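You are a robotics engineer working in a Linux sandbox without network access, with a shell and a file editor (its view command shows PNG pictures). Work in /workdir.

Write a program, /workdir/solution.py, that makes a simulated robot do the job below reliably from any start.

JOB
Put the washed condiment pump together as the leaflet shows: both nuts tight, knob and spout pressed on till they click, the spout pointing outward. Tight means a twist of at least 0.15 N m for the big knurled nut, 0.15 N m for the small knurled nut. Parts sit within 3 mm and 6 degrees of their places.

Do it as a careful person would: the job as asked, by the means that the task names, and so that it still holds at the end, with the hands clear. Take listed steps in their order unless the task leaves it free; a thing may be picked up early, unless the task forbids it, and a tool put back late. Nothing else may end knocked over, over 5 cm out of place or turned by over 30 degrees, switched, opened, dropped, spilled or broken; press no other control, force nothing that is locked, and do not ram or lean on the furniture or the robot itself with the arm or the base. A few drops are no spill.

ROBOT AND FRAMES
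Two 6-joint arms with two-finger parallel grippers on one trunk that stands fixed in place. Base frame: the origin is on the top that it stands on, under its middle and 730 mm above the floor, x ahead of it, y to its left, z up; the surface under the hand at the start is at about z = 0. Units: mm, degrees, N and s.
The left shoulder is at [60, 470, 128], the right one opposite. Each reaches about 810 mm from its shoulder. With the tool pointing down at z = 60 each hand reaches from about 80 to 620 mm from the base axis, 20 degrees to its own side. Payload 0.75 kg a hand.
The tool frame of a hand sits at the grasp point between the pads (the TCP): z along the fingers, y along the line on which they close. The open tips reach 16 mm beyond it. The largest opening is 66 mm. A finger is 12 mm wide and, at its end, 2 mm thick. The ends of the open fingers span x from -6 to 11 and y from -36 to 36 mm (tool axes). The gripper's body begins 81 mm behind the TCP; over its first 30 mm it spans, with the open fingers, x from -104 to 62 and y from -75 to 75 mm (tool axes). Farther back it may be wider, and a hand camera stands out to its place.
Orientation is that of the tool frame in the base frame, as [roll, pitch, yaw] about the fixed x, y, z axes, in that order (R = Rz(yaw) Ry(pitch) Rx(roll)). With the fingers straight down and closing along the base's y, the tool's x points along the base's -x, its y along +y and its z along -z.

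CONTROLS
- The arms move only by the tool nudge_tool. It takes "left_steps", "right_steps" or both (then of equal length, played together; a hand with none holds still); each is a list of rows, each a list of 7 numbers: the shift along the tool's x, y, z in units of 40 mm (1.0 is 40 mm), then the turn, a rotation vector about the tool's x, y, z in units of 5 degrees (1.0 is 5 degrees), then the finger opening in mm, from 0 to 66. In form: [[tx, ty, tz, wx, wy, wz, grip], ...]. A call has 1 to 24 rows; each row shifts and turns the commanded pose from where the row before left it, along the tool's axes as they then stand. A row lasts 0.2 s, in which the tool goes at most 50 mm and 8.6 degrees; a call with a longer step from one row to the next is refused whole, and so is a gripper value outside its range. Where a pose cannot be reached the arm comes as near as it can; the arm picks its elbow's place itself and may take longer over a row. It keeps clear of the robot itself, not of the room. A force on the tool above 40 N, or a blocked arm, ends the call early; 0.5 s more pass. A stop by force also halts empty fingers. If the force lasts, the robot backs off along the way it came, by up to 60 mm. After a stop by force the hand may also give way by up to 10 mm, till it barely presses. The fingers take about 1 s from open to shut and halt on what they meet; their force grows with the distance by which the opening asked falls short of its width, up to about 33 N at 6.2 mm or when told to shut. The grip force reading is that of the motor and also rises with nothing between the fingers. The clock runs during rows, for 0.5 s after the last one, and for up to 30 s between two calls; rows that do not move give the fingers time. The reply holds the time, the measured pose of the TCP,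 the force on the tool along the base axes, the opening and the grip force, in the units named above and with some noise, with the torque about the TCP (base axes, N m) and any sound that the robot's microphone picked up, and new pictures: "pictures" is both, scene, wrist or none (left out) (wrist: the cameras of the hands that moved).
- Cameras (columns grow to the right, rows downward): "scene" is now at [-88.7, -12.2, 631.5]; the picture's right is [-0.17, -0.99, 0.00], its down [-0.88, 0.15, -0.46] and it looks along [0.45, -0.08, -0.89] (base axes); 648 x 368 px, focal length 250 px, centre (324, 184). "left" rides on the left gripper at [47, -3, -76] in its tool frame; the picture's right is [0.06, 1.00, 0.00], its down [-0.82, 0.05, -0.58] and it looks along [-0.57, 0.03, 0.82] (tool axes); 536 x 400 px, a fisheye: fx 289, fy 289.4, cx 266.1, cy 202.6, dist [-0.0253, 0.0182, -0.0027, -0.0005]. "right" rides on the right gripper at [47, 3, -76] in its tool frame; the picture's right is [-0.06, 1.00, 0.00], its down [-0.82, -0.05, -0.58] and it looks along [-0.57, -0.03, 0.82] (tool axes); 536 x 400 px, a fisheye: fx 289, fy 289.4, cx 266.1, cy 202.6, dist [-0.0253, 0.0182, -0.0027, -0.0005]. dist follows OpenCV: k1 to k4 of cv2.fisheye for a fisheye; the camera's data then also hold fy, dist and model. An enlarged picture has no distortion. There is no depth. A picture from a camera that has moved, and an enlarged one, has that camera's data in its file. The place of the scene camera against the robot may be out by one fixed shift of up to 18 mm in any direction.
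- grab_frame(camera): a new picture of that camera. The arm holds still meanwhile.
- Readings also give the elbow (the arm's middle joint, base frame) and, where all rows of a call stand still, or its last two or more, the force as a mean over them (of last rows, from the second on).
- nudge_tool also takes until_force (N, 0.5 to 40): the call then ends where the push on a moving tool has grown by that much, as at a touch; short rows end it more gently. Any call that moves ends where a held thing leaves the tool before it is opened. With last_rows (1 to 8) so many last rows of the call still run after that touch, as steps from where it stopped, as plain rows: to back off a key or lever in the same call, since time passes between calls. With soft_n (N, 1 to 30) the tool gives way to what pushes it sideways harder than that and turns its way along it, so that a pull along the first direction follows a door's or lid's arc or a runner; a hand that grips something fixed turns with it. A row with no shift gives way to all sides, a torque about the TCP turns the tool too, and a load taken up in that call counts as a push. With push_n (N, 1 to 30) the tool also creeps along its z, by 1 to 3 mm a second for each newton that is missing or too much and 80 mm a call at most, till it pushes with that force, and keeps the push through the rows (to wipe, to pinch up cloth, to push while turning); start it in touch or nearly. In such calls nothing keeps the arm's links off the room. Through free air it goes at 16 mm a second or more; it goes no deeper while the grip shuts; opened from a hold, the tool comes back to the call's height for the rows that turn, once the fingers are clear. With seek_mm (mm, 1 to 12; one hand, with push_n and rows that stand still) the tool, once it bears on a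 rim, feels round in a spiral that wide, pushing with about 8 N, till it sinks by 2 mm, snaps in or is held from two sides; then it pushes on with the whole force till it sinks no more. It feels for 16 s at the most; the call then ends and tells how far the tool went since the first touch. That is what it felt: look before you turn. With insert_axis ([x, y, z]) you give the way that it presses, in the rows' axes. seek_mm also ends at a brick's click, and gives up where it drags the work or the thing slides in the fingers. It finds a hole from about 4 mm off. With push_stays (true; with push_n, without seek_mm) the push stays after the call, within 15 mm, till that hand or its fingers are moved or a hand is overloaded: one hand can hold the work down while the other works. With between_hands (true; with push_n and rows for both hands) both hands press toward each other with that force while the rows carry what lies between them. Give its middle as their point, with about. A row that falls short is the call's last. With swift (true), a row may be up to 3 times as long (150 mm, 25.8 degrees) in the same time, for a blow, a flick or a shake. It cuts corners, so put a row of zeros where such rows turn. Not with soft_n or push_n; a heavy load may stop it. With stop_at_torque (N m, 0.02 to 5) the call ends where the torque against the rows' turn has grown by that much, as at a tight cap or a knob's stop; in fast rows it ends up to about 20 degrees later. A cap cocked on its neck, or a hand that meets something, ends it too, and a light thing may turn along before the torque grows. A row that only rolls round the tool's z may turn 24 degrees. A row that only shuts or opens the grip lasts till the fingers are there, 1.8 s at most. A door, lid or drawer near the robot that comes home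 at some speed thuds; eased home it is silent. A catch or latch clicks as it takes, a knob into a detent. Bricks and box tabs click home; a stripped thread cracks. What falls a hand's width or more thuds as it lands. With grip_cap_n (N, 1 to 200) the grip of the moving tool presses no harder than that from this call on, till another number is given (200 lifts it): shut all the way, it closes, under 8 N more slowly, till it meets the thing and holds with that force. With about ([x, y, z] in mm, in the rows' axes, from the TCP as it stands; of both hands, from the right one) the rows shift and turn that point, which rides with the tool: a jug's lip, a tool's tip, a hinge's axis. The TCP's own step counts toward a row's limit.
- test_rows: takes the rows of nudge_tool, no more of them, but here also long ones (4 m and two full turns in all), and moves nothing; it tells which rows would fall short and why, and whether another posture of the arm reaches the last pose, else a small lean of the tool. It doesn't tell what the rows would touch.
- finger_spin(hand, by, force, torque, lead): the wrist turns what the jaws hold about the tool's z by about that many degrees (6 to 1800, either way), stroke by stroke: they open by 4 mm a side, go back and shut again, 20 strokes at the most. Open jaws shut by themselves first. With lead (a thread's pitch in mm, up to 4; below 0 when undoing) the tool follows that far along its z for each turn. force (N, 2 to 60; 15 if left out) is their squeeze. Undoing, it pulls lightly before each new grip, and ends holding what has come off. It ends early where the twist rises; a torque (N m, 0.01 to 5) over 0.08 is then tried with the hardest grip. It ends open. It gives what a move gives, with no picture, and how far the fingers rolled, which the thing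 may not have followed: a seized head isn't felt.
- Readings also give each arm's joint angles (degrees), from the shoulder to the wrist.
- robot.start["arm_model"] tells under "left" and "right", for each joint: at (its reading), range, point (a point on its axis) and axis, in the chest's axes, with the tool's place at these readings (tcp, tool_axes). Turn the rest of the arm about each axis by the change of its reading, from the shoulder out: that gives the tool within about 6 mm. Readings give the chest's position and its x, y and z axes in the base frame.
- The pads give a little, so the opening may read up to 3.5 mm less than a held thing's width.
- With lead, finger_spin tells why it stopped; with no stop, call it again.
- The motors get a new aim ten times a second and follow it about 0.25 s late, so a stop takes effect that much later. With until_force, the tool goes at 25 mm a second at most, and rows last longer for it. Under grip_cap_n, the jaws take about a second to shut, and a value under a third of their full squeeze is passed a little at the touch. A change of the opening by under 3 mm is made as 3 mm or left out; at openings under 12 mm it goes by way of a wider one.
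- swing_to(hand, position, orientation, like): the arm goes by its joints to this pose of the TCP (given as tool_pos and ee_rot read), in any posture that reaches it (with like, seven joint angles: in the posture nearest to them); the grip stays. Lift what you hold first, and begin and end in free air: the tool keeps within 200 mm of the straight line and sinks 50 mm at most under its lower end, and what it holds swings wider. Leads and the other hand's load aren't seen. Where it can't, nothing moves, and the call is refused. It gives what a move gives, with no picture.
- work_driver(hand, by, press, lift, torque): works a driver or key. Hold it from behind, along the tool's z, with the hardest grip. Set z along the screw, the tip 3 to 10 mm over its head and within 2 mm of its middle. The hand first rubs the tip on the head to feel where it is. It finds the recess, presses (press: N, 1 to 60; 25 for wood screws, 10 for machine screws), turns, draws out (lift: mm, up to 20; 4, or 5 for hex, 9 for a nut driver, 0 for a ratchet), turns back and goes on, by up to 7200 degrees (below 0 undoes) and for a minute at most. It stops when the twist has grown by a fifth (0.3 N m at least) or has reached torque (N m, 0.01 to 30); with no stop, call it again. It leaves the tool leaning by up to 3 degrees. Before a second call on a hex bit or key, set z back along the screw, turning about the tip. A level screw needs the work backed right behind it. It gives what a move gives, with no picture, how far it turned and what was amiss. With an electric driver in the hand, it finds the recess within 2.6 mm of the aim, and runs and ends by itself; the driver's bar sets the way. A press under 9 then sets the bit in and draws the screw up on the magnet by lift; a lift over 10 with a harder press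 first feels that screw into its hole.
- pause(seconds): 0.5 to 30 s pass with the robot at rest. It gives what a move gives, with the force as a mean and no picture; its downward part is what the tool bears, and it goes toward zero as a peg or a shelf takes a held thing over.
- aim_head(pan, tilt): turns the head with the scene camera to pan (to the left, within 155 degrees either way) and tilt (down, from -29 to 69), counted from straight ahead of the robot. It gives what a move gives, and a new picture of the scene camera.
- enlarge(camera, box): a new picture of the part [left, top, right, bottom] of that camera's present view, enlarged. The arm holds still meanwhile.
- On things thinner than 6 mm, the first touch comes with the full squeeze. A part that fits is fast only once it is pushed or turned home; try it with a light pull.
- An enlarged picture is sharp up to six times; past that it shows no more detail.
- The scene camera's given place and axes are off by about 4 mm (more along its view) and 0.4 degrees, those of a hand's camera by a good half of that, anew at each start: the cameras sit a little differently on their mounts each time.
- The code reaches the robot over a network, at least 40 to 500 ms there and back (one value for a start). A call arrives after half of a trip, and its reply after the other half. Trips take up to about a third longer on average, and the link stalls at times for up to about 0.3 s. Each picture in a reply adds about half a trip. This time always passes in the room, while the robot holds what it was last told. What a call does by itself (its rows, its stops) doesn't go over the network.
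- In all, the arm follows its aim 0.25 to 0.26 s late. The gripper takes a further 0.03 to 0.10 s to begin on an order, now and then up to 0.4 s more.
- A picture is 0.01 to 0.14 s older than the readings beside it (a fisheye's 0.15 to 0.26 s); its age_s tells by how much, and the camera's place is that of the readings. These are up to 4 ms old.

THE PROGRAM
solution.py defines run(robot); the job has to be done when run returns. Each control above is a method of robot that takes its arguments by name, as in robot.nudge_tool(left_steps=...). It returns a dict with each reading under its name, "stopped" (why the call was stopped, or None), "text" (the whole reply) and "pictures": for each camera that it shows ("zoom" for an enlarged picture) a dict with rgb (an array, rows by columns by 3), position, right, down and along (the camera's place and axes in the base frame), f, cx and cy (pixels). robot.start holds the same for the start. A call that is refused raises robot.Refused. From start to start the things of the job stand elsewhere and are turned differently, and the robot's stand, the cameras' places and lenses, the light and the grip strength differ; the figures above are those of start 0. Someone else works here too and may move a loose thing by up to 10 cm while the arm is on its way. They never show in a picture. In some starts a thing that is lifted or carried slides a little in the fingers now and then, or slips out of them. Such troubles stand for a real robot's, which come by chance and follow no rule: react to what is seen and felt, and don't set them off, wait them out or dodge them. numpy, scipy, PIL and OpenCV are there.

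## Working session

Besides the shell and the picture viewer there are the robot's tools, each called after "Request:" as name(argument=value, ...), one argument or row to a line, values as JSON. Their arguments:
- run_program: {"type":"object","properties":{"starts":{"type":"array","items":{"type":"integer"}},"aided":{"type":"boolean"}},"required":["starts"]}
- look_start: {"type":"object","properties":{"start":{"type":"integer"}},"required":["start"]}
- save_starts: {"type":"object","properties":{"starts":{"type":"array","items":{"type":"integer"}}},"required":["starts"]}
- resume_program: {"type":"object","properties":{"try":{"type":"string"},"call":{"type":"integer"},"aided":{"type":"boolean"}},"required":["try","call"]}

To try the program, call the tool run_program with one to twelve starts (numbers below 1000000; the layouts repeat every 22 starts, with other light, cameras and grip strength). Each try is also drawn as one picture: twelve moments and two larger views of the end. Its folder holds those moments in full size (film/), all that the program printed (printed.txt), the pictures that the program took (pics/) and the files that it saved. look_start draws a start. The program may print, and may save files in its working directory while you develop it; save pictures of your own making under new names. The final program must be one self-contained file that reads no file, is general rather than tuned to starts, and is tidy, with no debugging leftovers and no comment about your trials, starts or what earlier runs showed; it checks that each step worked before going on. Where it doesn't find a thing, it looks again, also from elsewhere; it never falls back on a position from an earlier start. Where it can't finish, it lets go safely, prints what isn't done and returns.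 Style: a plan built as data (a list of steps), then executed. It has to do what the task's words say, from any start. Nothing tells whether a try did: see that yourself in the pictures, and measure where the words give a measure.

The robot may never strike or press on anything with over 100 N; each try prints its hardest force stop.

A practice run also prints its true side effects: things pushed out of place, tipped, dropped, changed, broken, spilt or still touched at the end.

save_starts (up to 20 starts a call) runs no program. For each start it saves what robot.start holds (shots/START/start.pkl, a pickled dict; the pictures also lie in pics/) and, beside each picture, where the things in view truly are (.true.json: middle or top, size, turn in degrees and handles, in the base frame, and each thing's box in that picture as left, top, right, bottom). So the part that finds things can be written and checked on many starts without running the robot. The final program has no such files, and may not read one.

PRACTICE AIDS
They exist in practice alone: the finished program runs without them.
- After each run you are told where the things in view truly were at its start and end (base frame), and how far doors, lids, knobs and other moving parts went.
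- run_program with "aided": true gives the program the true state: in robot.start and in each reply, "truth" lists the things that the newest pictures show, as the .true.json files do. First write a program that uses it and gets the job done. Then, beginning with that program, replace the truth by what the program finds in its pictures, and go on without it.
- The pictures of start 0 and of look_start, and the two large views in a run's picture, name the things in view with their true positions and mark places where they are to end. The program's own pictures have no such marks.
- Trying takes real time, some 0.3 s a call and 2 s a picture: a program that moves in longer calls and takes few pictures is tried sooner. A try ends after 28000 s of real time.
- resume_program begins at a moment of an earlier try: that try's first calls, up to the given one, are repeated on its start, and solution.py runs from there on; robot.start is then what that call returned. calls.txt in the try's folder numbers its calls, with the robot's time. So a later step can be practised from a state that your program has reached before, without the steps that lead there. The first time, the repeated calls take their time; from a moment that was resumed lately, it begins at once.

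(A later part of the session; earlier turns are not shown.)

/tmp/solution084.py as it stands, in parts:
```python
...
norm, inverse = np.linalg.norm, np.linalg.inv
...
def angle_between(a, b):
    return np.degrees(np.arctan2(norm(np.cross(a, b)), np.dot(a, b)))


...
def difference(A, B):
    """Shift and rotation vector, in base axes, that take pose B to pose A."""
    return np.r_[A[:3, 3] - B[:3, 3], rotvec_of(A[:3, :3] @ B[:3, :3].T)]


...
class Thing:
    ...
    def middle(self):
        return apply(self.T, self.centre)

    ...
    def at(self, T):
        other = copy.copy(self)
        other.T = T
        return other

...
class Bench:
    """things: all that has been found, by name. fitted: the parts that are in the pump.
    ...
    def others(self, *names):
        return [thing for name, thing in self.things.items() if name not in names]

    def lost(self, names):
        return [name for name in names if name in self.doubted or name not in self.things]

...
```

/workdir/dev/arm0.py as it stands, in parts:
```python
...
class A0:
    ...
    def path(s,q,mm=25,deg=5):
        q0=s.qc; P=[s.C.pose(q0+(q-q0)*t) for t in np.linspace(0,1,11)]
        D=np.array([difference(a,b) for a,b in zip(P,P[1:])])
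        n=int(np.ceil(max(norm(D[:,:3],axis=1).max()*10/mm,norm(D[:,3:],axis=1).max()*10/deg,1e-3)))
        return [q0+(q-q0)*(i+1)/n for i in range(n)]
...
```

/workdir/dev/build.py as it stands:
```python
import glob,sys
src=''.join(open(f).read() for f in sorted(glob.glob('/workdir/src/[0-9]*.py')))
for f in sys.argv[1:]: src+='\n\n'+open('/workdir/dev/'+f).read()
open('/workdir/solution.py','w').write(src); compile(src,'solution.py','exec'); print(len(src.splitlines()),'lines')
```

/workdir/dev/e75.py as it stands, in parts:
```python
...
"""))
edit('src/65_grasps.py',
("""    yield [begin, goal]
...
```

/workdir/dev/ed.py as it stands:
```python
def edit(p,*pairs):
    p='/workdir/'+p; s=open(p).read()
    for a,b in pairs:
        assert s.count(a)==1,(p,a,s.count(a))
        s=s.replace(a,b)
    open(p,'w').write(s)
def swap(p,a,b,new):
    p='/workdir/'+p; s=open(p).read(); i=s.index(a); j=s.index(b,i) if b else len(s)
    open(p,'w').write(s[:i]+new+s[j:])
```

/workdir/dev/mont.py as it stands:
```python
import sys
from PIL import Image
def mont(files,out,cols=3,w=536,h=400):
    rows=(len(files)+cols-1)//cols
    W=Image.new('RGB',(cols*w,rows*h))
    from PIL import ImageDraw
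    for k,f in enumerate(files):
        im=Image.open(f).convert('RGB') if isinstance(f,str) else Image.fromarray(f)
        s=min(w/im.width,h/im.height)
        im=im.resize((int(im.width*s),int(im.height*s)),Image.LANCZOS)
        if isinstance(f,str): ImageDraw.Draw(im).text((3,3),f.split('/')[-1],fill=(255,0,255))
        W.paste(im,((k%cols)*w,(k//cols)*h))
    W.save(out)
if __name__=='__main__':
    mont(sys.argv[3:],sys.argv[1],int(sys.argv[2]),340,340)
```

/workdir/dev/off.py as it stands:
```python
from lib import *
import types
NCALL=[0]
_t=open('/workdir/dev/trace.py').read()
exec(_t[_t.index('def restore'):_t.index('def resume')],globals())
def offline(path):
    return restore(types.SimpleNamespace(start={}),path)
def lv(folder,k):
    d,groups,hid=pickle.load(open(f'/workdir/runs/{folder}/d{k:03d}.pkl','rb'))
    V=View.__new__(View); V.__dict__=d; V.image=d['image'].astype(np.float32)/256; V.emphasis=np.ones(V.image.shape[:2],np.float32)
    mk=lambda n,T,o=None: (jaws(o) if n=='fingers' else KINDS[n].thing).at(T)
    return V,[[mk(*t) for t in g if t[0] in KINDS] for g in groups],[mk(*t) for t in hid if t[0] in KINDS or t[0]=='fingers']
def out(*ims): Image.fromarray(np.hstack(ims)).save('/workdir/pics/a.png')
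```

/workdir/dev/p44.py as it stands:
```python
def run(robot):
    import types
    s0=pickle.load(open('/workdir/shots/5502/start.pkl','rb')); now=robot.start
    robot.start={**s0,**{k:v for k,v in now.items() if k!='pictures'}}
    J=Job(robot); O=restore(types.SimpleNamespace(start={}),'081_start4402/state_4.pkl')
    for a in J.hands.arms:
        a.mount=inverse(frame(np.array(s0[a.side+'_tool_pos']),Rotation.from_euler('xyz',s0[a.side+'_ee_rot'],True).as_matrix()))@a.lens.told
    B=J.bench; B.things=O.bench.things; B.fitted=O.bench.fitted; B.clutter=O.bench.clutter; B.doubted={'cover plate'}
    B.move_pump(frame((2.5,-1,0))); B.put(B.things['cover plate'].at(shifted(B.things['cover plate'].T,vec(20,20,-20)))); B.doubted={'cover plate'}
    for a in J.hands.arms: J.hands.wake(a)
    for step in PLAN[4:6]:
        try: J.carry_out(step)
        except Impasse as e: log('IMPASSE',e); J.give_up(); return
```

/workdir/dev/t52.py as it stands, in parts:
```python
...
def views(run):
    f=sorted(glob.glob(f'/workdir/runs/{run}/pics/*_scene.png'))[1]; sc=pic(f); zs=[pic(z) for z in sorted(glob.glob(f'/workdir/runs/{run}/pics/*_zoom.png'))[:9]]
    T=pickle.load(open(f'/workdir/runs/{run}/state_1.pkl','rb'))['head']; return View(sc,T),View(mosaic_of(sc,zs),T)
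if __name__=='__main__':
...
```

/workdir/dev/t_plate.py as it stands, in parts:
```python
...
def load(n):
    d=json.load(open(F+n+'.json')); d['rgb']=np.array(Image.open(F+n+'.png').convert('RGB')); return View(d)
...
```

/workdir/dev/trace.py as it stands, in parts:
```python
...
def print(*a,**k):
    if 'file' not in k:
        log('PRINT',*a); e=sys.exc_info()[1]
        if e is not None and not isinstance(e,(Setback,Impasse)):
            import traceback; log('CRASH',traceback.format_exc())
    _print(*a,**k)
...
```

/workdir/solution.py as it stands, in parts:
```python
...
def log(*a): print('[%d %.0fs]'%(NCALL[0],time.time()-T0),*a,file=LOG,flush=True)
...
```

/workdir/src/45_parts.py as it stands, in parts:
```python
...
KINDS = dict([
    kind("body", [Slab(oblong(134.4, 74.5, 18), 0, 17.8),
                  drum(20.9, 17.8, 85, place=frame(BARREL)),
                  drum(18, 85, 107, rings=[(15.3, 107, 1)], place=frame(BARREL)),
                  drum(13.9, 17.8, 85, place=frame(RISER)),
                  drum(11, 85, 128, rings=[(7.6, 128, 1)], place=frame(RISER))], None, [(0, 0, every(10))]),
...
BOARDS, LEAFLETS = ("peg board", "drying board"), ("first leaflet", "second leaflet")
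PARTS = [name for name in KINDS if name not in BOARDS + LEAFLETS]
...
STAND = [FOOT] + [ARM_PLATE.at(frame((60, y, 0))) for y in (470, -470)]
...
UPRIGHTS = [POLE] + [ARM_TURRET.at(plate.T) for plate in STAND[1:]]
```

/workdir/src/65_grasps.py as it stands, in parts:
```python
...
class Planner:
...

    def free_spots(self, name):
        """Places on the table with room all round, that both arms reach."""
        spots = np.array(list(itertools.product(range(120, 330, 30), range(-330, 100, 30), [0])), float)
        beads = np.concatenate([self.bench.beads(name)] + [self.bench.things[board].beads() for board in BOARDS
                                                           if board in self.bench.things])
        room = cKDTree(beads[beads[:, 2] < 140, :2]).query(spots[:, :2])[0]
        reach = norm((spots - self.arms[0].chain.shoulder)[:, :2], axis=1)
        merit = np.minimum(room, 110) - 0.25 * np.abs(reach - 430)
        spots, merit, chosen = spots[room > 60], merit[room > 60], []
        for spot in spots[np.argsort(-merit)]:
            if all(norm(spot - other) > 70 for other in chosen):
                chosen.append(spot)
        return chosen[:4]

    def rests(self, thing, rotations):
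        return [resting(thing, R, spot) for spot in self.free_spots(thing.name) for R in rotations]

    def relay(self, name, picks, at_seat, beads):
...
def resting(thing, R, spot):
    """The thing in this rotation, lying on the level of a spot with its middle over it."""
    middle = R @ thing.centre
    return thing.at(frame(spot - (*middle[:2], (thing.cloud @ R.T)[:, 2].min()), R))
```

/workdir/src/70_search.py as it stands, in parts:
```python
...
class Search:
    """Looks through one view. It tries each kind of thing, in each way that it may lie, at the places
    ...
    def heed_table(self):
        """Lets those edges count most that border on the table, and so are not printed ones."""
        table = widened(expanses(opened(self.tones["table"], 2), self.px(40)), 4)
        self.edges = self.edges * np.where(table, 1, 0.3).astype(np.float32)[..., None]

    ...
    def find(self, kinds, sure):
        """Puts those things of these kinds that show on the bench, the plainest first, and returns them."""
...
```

```bash
cd /workdir/dev; cat > det3.py <<'E'
from t52 import *
def one(run):
    V,M=views(run); B=Bench(); t=time.process_time()
    S=Search(V,B,UPRIGHTS+STAND); S.heed_table(); S.find([KINDS[n] for n in LEAFLETS],.22); S=Search(M,B,UPRIGHTS+STAND)
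    for names,sure in ((BOARDS,.35),(['body'],.35),(PARTS[1:9],.6),(PARTS[1:],.35)): S.find([KINDS[n] for n in B.lost(names)],sure)
    old={x[0]:x[1] for x in pickle.load(open(f'/workdir/runs/{run}/state_1.pkl','rb'))['things']}
    p=B.things.get('cover plate')
    print(run,'%.0fs'%(time.process_time()-t),'lost',B.lost(PARTS),p and (p.middle.round(0),'tilt %.1f'%angle_between(p.axis,Z),difference(p.T,old['cover plate']).round(1)),[n for n in PARTS if n in B.things and 'collar' not in n and norm(B.things[n].middle-KINDS[n].thing.at(old[n]).middle)>6],flush=True)
for r in sys.argv[1:]: one(r)
E
R1=$(cd ../runs; ls -d 079_*); R2=$(cd ../runs; ls -d 076_*); OMP_NUM_THREADS=1 timeout 560 python det3.py $R1 > /tmp/d1.txt 2>&1 & OMP_NUM_THREADS=1 timeout 560 python det3.py $R2 > /tmp/d2.txt 2>&1; wait; cat /tmp/d1.txt /tmp/d2.txt;  grep -v -e TEXT -e ' cal ' -e '^.[0-9]* [0-9]*s. go ' ../runs/086_start5502/log.txt | cut -c1-200 | head -64
```

```text
079_start3300 33s lost [] (array([ 449., -405.,   24.]), 'tilt 0.0', array([-0.,  0.,  0.,  0., -0., -0.])) []
079_start3304 36s lost [] (array([ 371., -397.,   24.]), 'tilt 0.0', array([-0.,  0.,  0.,  0., -0., -0.])) []
079_start3305 38s lost [] (array([ 416., -375.,   24.]), 'tilt 0.0', array([-0.,  0.,  0., -0., -0., -0.])) []
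079_start3307 36s lost [] (array([ 417., -384.,   24.]), 'tilt 0.0', array([-0., -0., -0.,  0., -0., -0.])) []
079_start3308 30s lost [] (array([ 417., -362.,   24.]), 'tilt 0.0', array([ 0.,  0., -0.,  0., -0., -0.])) []
079_start3309 35s lost [] (array([ 433., -368.,   24.]), 'tilt 0.0', array([-0., -0.,  0., -0.,  0., -0.])) []
079_start3311 31s lost [] (array([ 417., -384.,   24.]), 'tilt 0.0', array([ 0.,  0.,  0.,  0., -0.,  0.])) []
079_start3312 36s lost [] (array([ 415., -383.,   24.]), 'tilt 0.0', array([ 0., -0., -0.,  0., -0., -0.])) []
079_start3315 33s lost [] (array([ 428., -395.,   24.]), 'tilt 0.0', array([ 0.,  0.,  0., -0., -0.,  0.])) []
079_start3316 31s lost [] (array([ 440., -367.,   24.]), 'tilt 0.0', array([ 0.,  0., -0., -0., -0.,  0.])) []
076_start3301 35s lost ['second collar'] (array([ 388., -390.,   24.]), 'tilt 0.0', array([ 0., -0.,  0.,  0.,  0., -0.])) []
076_start3302 30s lost [] (array([ 428., -390.,   24.]), 'tilt 0.0', array([-0.,  0.,  0., -0., -0.,  0.])) []
076_start3303 39s lost [] (array([ 387., -427.,   24.]), 'tilt 0.0', array([ 0.,  0.,  0., -0.,  0., -0.])) []
076_start3306 34s lost [] (array([ 437., -405.,   24.]), 'tilt 0.0', array([-0.,  0.,  0., -0., -0., -0.])) []
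076_start3310 35s lost [] (array([ 422., -384.,   24.]), 'tilt 0.0', array([ 0., -0., -0., -0.,  0., -0.])) []
076_start3313 36s lost [] (array([ 416., -383.,   24.]), 'tilt 0.0', array([ 0., -0., -0.,  0., -0.,  0.])) []
076_start3314 32s lost [] (array([ 423., -374.,   24.]), 'tilt 0.0', array([-0.,  0., -0., -0., -0.,  0.])) []
076_start3317 37s lost [] (array([ 397., -380.,   24.]), 'tilt 0.0', array([-0., -0., -0.,  0., -0.,  0.])) []
076_start3318 33s lost [] (array([ 447., -389.,   24.]), 'tilt 0.0', array([ 0., -0.,  0.,  0.,  0.,  0.])) []
076_start3319 35s lost ['second collar', 'spring'] (array([ 417., -384.,   24.]), 'tilt 0.0', array([ 0., -0., -0., -0.,  0.,  0.])) []
[184 276s] SWING right [ 3.5  0.9 -4.4  0.1  0.8  0.2] [3.02 0.9  0.55]
[186 278s] SWING left [ 0.3  0.4 -2.  -0.2  0.6 -0.1] [-0.21  0.38  2.93]
[186 278s] STEP 4 lay the cover plate on robot 292 s cpu 1 MB 95
[197 312s] PROPOSE cover plate 1s -> [ 485. -336.   15.] tilt 21 a0.61 d001_find.jpg
[198 315s]   close_look cover plate 0.71 [ 0.2   0.21  0.78 -0.51  0.23 -0.3 ] [ 485. -335.   15.] d002_close_look_cover_plate.jpg
[198 315s] REVIEW PUT cover plate [ 485. -335.   15.] tilt 21 was [ 449. -370.    4.]
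[201 323s]   close_look cover plate 0.83 [ 0.21  0.4  -1.06  0.48  0.04  0.12] [ 486. -335.   14.] d003_close_look_cover_plate.jpg
[201 326s] PROPOSE cover plate 3s -> [ 486. -335.   15.] tilt 23 a0.75 d004_find.jpg
[202 330s]   close_look cover plate 0.83 [-0.15  0.48 -1.21 -0.19 -1.43 -0.1 ] [ 486. -335.   14.] d005_close_look_cover_plate.jpg
[202 330s] NO PLAN cover plate 0.0
[205 336s]   close_look cover plate 0.80 [ 0.2   0.25 -0.33 -0.19 -0.07  0.02] [ 486. -335.   14.] d006_close_look_cover_plate.jpg
[205 338s] PROPOSE cover plate 2s -> [ 486. -335.   16.] tilt 23 a0.63 d007_find.jpg
[206 341s]   close_look cover plate 0.80 [-0.02  0.48 -1.98  0.64 -1.08 -0.04] [ 486. -335.   14.] d008_close_look_cover_plate.jpg
[206 341s] PRINT lay the cover plate on: there is little room to take hold of the cover plate
[207 342s]     grip 66.0 65.9 0.1
[207 342s] WITHDRAWN right None
[207 342s] NO PLAN cover plate 1.0
[210 347s]   close_look cover plate 0.79 [ 0.21  0.11 -1.21  0.07 -0.07 -0.01] [ 486. -335.   13.] d009_close_look_cover_plate.jpg
[210 348s] PROPOSE cover plate 1s -> [ 486. -335.   15.] tilt 22 a0.63 d010_find.jpg
[211 351s]   close_look cover plate 0.79 [ 0.05  0.35 -3.14  0.52 -1.02 -0.09] [ 486. -335.   12.] d011_close_look_cover_plate.jpg
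[211 351s] PRINT lay the cover plate on: there is little room to take hold of the cover plate
[212 353s]     grip 66.0 65.9 0.0
[212 353s] WITHDRAWN right None
[212 353s] NO PLAN cover plate 2.0
[215 358s]   close_look cover plate 0.79 [ 0.05 -0.1   1.64  0.    0.12  0.03] [ 486. -335.   14.] d012_close_look_cover_plate.jpg
[215 360s] PROPOSE cover plate 2s -> [ 486. -335.   15.] tilt 23 a0.66 d013_find.jpg
[216 363s]   close_look cover plate 0.80 [ 0.35  0.49 -1.15  0.35 -1.15 -0.07] [ 486. -335.   14.] d014_close_look_cover_plate.jpg
[216 363s] PRINT lay the cover plate on: there is little room to take hold of the cover plate
[217 364s]     grip 66.0 65.9 0.1
[217 364s] WITHDRAWN right None
[217 365s] PLAN cover plate relay right cost 19.6 open 66 tilt -10.0 [ 5. 38. 76. 14. 88. 91.] [ 73.  24.  98.  -9.  63. -61.] [ 486. -335.   14.] [ 240. -120.    0.]
[221 386s]   close_look cover plate 0.83 [-0.4  -0.23 -0.34  0.2  -0.75 -0.1 ] [ 485. -335.   14.] d015_close_look_cover_plate.jpg
[221 387s] PROPOSE cover plate 1s -> [ 486. -334.   14.] tilt 21 a0.42 d016_find.jpg
[222 390s]   close_look cover plate 0.32 [-0.38 -0.7   0.57  1.79  1.13 -1.07] [ 486. -335.   15.] d017_close_look_cover_plate.jpg
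[223 392s]     glide miss [-0.44 -1.06 -1.66 -0.11  0.2   0.  ] F [-3.2 -0.5 -1.9]
[225 395s]   close_look cover plate 0.82 [ 0.38 -0.02  0.3   0.13  0.09 -0.09] [ 486. -335.   14.] d018_close_look_cover_plate.jpg
[226 397s]     glide miss [ 0.05  0.01  0.03 -0.04  0.01 -0.13] F [ 0.4 -0.3 -0.7]
[227 398s]     inch miss [0.34 0.04 0.59] [ 0.27  0.59 -0.02] F [ 0.  -0.8  0.3]
[228 401s]     grip 0 57.4 32.6
[229 403s]     glide miss [ 0.94 -0.44 -2.45 -0.05 -0.12  0.01] F [ 4.2  0.1 -0.9]
[230 404s]   see_load cover plate 0.81 [-0.12  0.01  0.09 -0.14 -0.24  0.31]  d019_see_load_cover_plate.jpg
[235 428s]   see_load cover plate 0.80 [-0.07 -0.14  0.25  0.47 -0.71 -0.09]  d020_see_load_cover_plate.jpg
[236 431s]     glide miss [-1.41  0.35  0.86 -0.07  0.15 -0.14] F [ 0.2 -0.1 -1.2]
[237 434s]     glide miss [ 0.25  1.18  2.78  0.2  -0.18 -0.07] F [0.2 3.5 5.4]
[238 435s]     grip 66 65.9 0.1
[239 437s] PLAN cover plate direct right cost 2.4 open 66 tilt 10.0 [ 67.  20. 104. -10.  60. 114.] [ 38.  13.  98.  11.  66. -74.] [ 240. -119.    6.] [ 366. -185.   86.]
[243 450s]   close_look cover plate 0.71 [ 1.07 -0.08  5.52 -4.16 -3.73  0.01] [ 241. -119.   11.] d021_close_look_cover_plate.jpg
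[244 452s]     glide miss [-0.24 -1.24 -0.46 -0.11  0.38 -0.02] F [-0.4 -0.6 -0.9]
[246 455s]   close_look cover plate 0.64 [ 0.11 -0.08  0.07 -0.13 -0.22 -0.01] [ 241. -119.   11.] d022_close_look_cover_plate.jpg
[247 458s]     glide miss [ 0.86 -0.09  0.08 -0.08 -0.22 -0.32] F [-1.  -4.5 -0.4]
[248 459s]     inch miss [0.4  0.19 0.75] [-0.26 -0.12 -0.31] F [-0.5 -1.9 -1.2]
[249 462s]     grip 0 57.1 33.1
[250 465s]     glide miss [-0.34 -0.27 -1.13  0.11 -0.08  0.07] F [ 0.4  0.6 -1.7]
[251 467s]   see_load cover plate 0.74 [ 0.26  0.16 -0.04 -0.15 -0.15 -0.07]  d023_see_load_cover_plate.jpg
[255 486s]   pump 0.85  54 [-0.43 -0.19  0.25 -0.06  0.15 -0.78] d024_pump.jpg
[255 486s]   see_fitted plunger 0.00 False [0. 0. 0. 0. 0. 0.] d025_fitted_plunger.jpg
[255 486s]   see_load cover plate 0.81 [-0.06  0.14 -2.51  0.55  0.2   0.05]  d026_see_load_cover_plate.jpg
[255 486s]   LOAD MOVED cover plate [-0.06  0.14 -2.51  0.55  0.2   0.05]
[255 486s] OFFSET [-2.39 -0.04 16.78] lean 0.4
[256 489s]     glide miss [-0.61 -1.07 -0.1  -0.24  0.1   0.24] F [-4.2 -3.5 -4.3]
[257 490s]   pump 0.76  42 [ 0.19 -0.12  0.07 -0.01 -0.07  0.1 ] d027_pump.jpg
[257 490s]   see_fitted plunger 0.74 True [-0.02  0.13  0.12 -0.    0.01  0.  ] d028_fitted_plunger.jpg
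[257 491s]   see_load cover plate 0.80 [-0.01  0.07 -0.07 -0.01  0.01 -0.01]  d029_see_load_cover_plate.jpg
[257 491s] OFFSET [-0.81 -1.13  9.54] lean 0.4
```

```bash
cd /workdir; python - <<'E'
import sys; sys.path.insert(0,'/workdir/dev')
from ed import edit
edit('src/65_grasps.py',
('''    def free_spots(self, name):
        """Places on the table with room all round, that both arms reach."""
        spots = np.array(list(itertools.product(range(120, 330, 30), range(-330, 100, 30), [0])), float)
        beads = np.concatenate([self.bench.beads(name)] + [self.bench.things[board].beads() for board in BOARDS
                                                           if board in self.bench.things])
        room = cKDTree(beads[beads[:, 2] < 140, :2]).query(spots[:, :2])[0]
''','''    def free_spots(self, taken):
        """Places on the table with room all round, that both arms reach."""
        spots = np.array(list(itertools.product(range(120, 330, 30), range(-330, 100, 30), [0])), float)
        room = taken.query(spots[:, :2])[0]
'''),
('''        return [resting(thing, R, spot) for spot in self.free_spots(thing.name) for R in rotations]
''','''        """The ways to lay a thing on the table, clear of all else."""
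        boards = [board.beads() for board in self.bench.others() if board.name in BOARDS]
        beads = np.concatenate([self.bench.beads(thing.name), *boards])
        taken = cKDTree(beads[beads[:, 2] < 140, :2])
        ways = [resting(thing, R, spot) for spot in self.free_spots(taken) for R in rotations]
        return [way for way in ways if taken.query(way.beads()[:, :2])[0].min() > 8]
'''))
E
cd dev; OMP_NUM_THREADS=1 python t_plate3.py | tail -2; cd ../runs/084_start5508; python - <<'E'
import glob,json,numpy as np
for f in sorted(glob.glob('pics/*_zoom.json')):
    k=int(f.split('/')[1][:3])
    if 380<k<520: d=json.load(open(f)); print(k,np.round(d['position']).astype(int).tolist(),end='; ')
E
```

```text
3 1s 21.718028432706447 False ('right', 66, array([50. ,  0. ,  9.5]), array([-0.17,  0.  , -0.98]), array([120., -90.,   0.]))
4 1s 19.33354566880488 False ('right', 66, array([50. ,  0. ,  9.5]), array([-0.17,  0.  , -0.98]), array([120., -90.,   0.]))
381 [423, -142, 242]; 383 [421, -130, 231]; 390 [426, -176, 252]; 395 [230, -106, 150]; 398 [255, -116, 117]; 404 [263, -119, 131]; 408 [358, -144, 176]; 410 [335, -134, 155]; 416 [336, -136, 156]; 418 [332, -134, 156]; 421 [336, -136, 154]; 423 [331, -134, 154]; 426 [335, -136, 154]; 428 [330, -133, 152]; 433 [336, -136, 154]; 435 [329, -132, 152]; 440 [336, -137, 154]; 442 [331, -134, 153]; 447 [335, -134, 154]; 449 [329, -132, 151]; 455 [336, -136, 153]; 457 [330, -132, 153]; 460 [335, -136, 153]; 462 [329, -132, 150]; 465 [334, -136, 154]; 470 [349, -197, 177]; 472 [327, -202, 155]; 478 [330, -202, 154]; 480 [326, -203, 157]; 484 [334, -202, 152]; 488 [293, -217, 185]; 491 [432, -167, 288]; 494 [405, -132, 257]; 502 [429, -171, 292]; 505 [427, -130, 258]; 519 [428, -131, 275]; 
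```

```bash
cd /workdir/runs/084_start5508/pics; python /workdir/dev/mont.py /workdir/pics/a.png 4 408_zoom.png 410_zoom.png 416_zoom.png 418_zoom.png 426_zoom.png 428_zoom.png 447_zoom.png 449_zoom.png 472_zoom.png 478_zoom.png 480_zoom.png 484_zoom.png
```

```text
(no output)
```

View /workdir/pics/a.png

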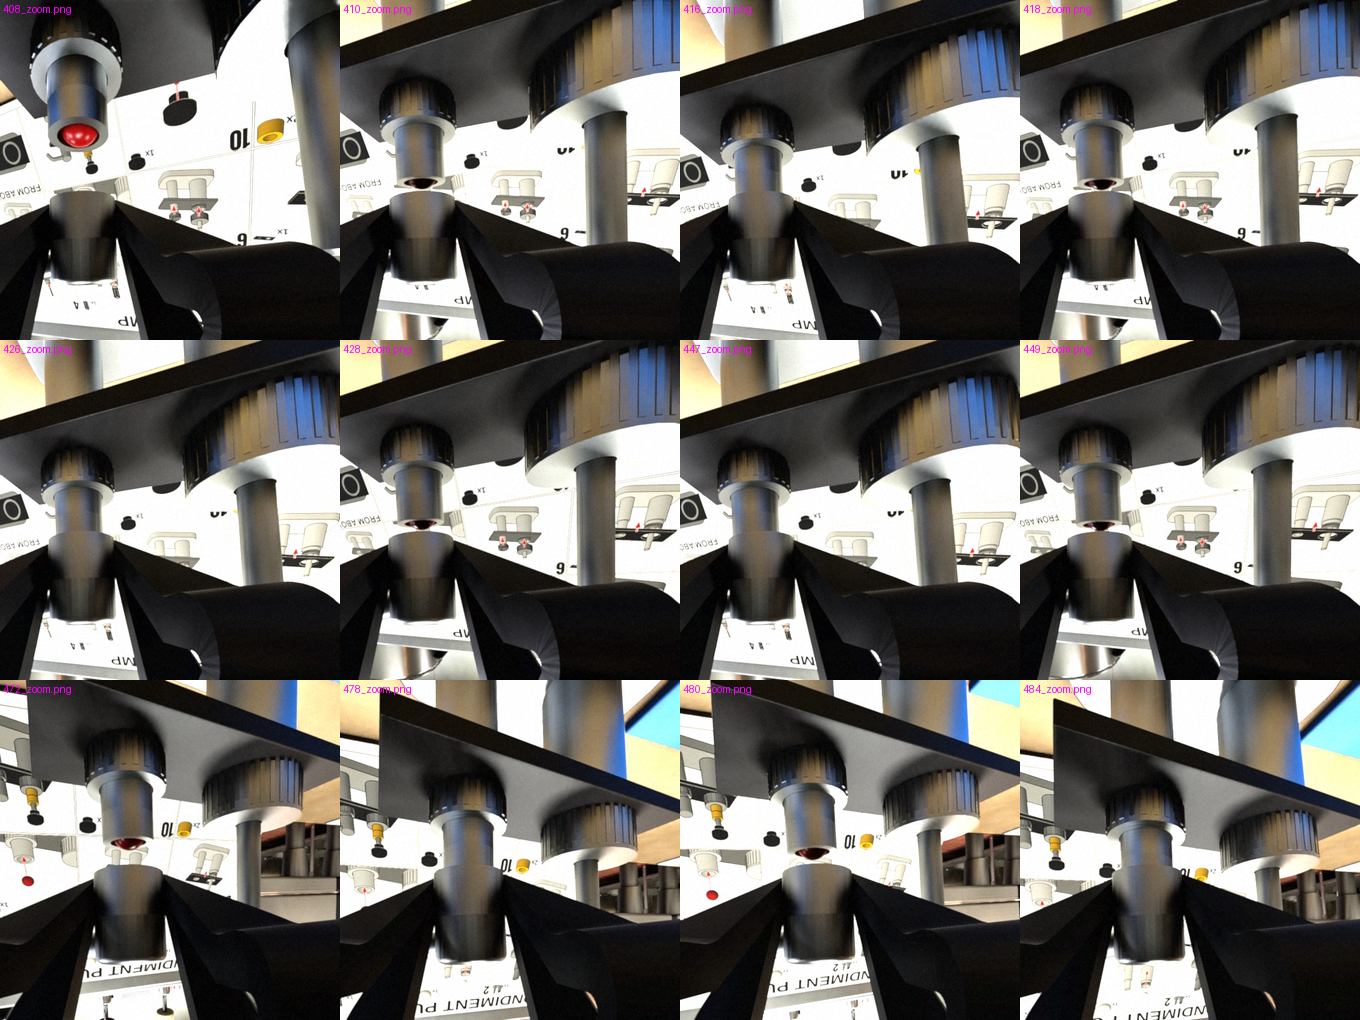

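```bash
cd /workdir; python dev/build.py; awk 'length>120' solution.py | wc -l; grep -c "pickle\|log(" solution.py; diff /tmp/solution084.py solution.py
```

```text
2680 lines
0
2
764c764,765
<          "black", [(0, 0, every(6))], steady=[(0, 0, every(45))]),
---
>          "black", [(0, 0, every(6))],
>          [(spin, pitch, every(8)) for spin in (90, -90) for pitch in (11, 22)], [(0, 0, every(45))]),
1246,1247c1247,1251
< SPARE_GRIPS = {"spout": [Grip(36, (0,), (0, 180), ANY, 0, frame(18 * Z, turn(X * 90)), 1.0),
<                          Grip(10.8, (30, 38), ROUND, ANY, 90, frame(26.6 * Z, turn(Y * 82.7)), 3.0)]}
---
> SPARE_GRIPS = {
>     "spout": [Grip(36, (0,), (0, 180), ANY, 0, frame(18 * Z, turn(X * 90)), 1.0),
>               Grip(10.8, (30, 38), ROUND, ANY, 90, frame(26.6 * Z, turn(Y * 82.7)), 3.0)],
>     "cover plate": [Grip(58, (7, 9.5), (0, 180), WIDE, 0, frame(x * X), 3 + abs(x) / 20) for x in (0, -50, 50)],
> }
1322c1326
<         costs[i, viable] += cramp(2 * floor_room(poses[i, viable], openings[i], bench) + lenience)
---
>         costs[i, viable] += cramp(2 * (floor_room(poses[i, viable], openings[i], bench) + lenience))
1388c1392
<     def free_spots(self, name):
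---
>     def free_spots(self, taken):
1391,1393c1395
<         beads = np.concatenate([self.bench.beads(name)] + [self.bench.things[board].beads() for board in BOARDS
<                                                            if board in self.bench.things])
<         room = cKDTree(beads[beads[:, 2] < 140, :2]).query(spots[:, :2])[0]
---
>         room = taken.query(spots[:, :2])[0]
1403c1405,1410
<         return [resting(thing, R, spot) for spot in self.free_spots(thing.name) for R in rotations]
---
>         """The ways to lay a thing on the table, clear of all else."""
>         boards = [board.beads() for board in self.bench.others() if board.name in BOARDS]
>         beads = np.concatenate([self.bench.beads(thing.name), *boards])
>         taken = cKDTree(beads[beads[:, 2] < 140, :2])
>         ways = [resting(thing, R, spot) for spot in self.free_spots(taken) for R in rotations]
>         return [way for way in ways if taken.query(way.beads()[:, :2])[0].min() > 8]
1539c1546
< SQUAT = ("knob", "big nut", "small nut", "first collar", "second collar")
---
> SQUAT = ("cover plate", "knob", "big nut", "small nut", "first collar", "second collar")
1693c1700
<         tilt = 0.05 if thing.name not in PARTS[2:] or abs(thing.axis[2]) > 0.9999 else 5
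---
>         tilt = 0.05 if thing.name not in PARTS[1:] or abs(thing.axis[2]) > 0.9999 else 5
```

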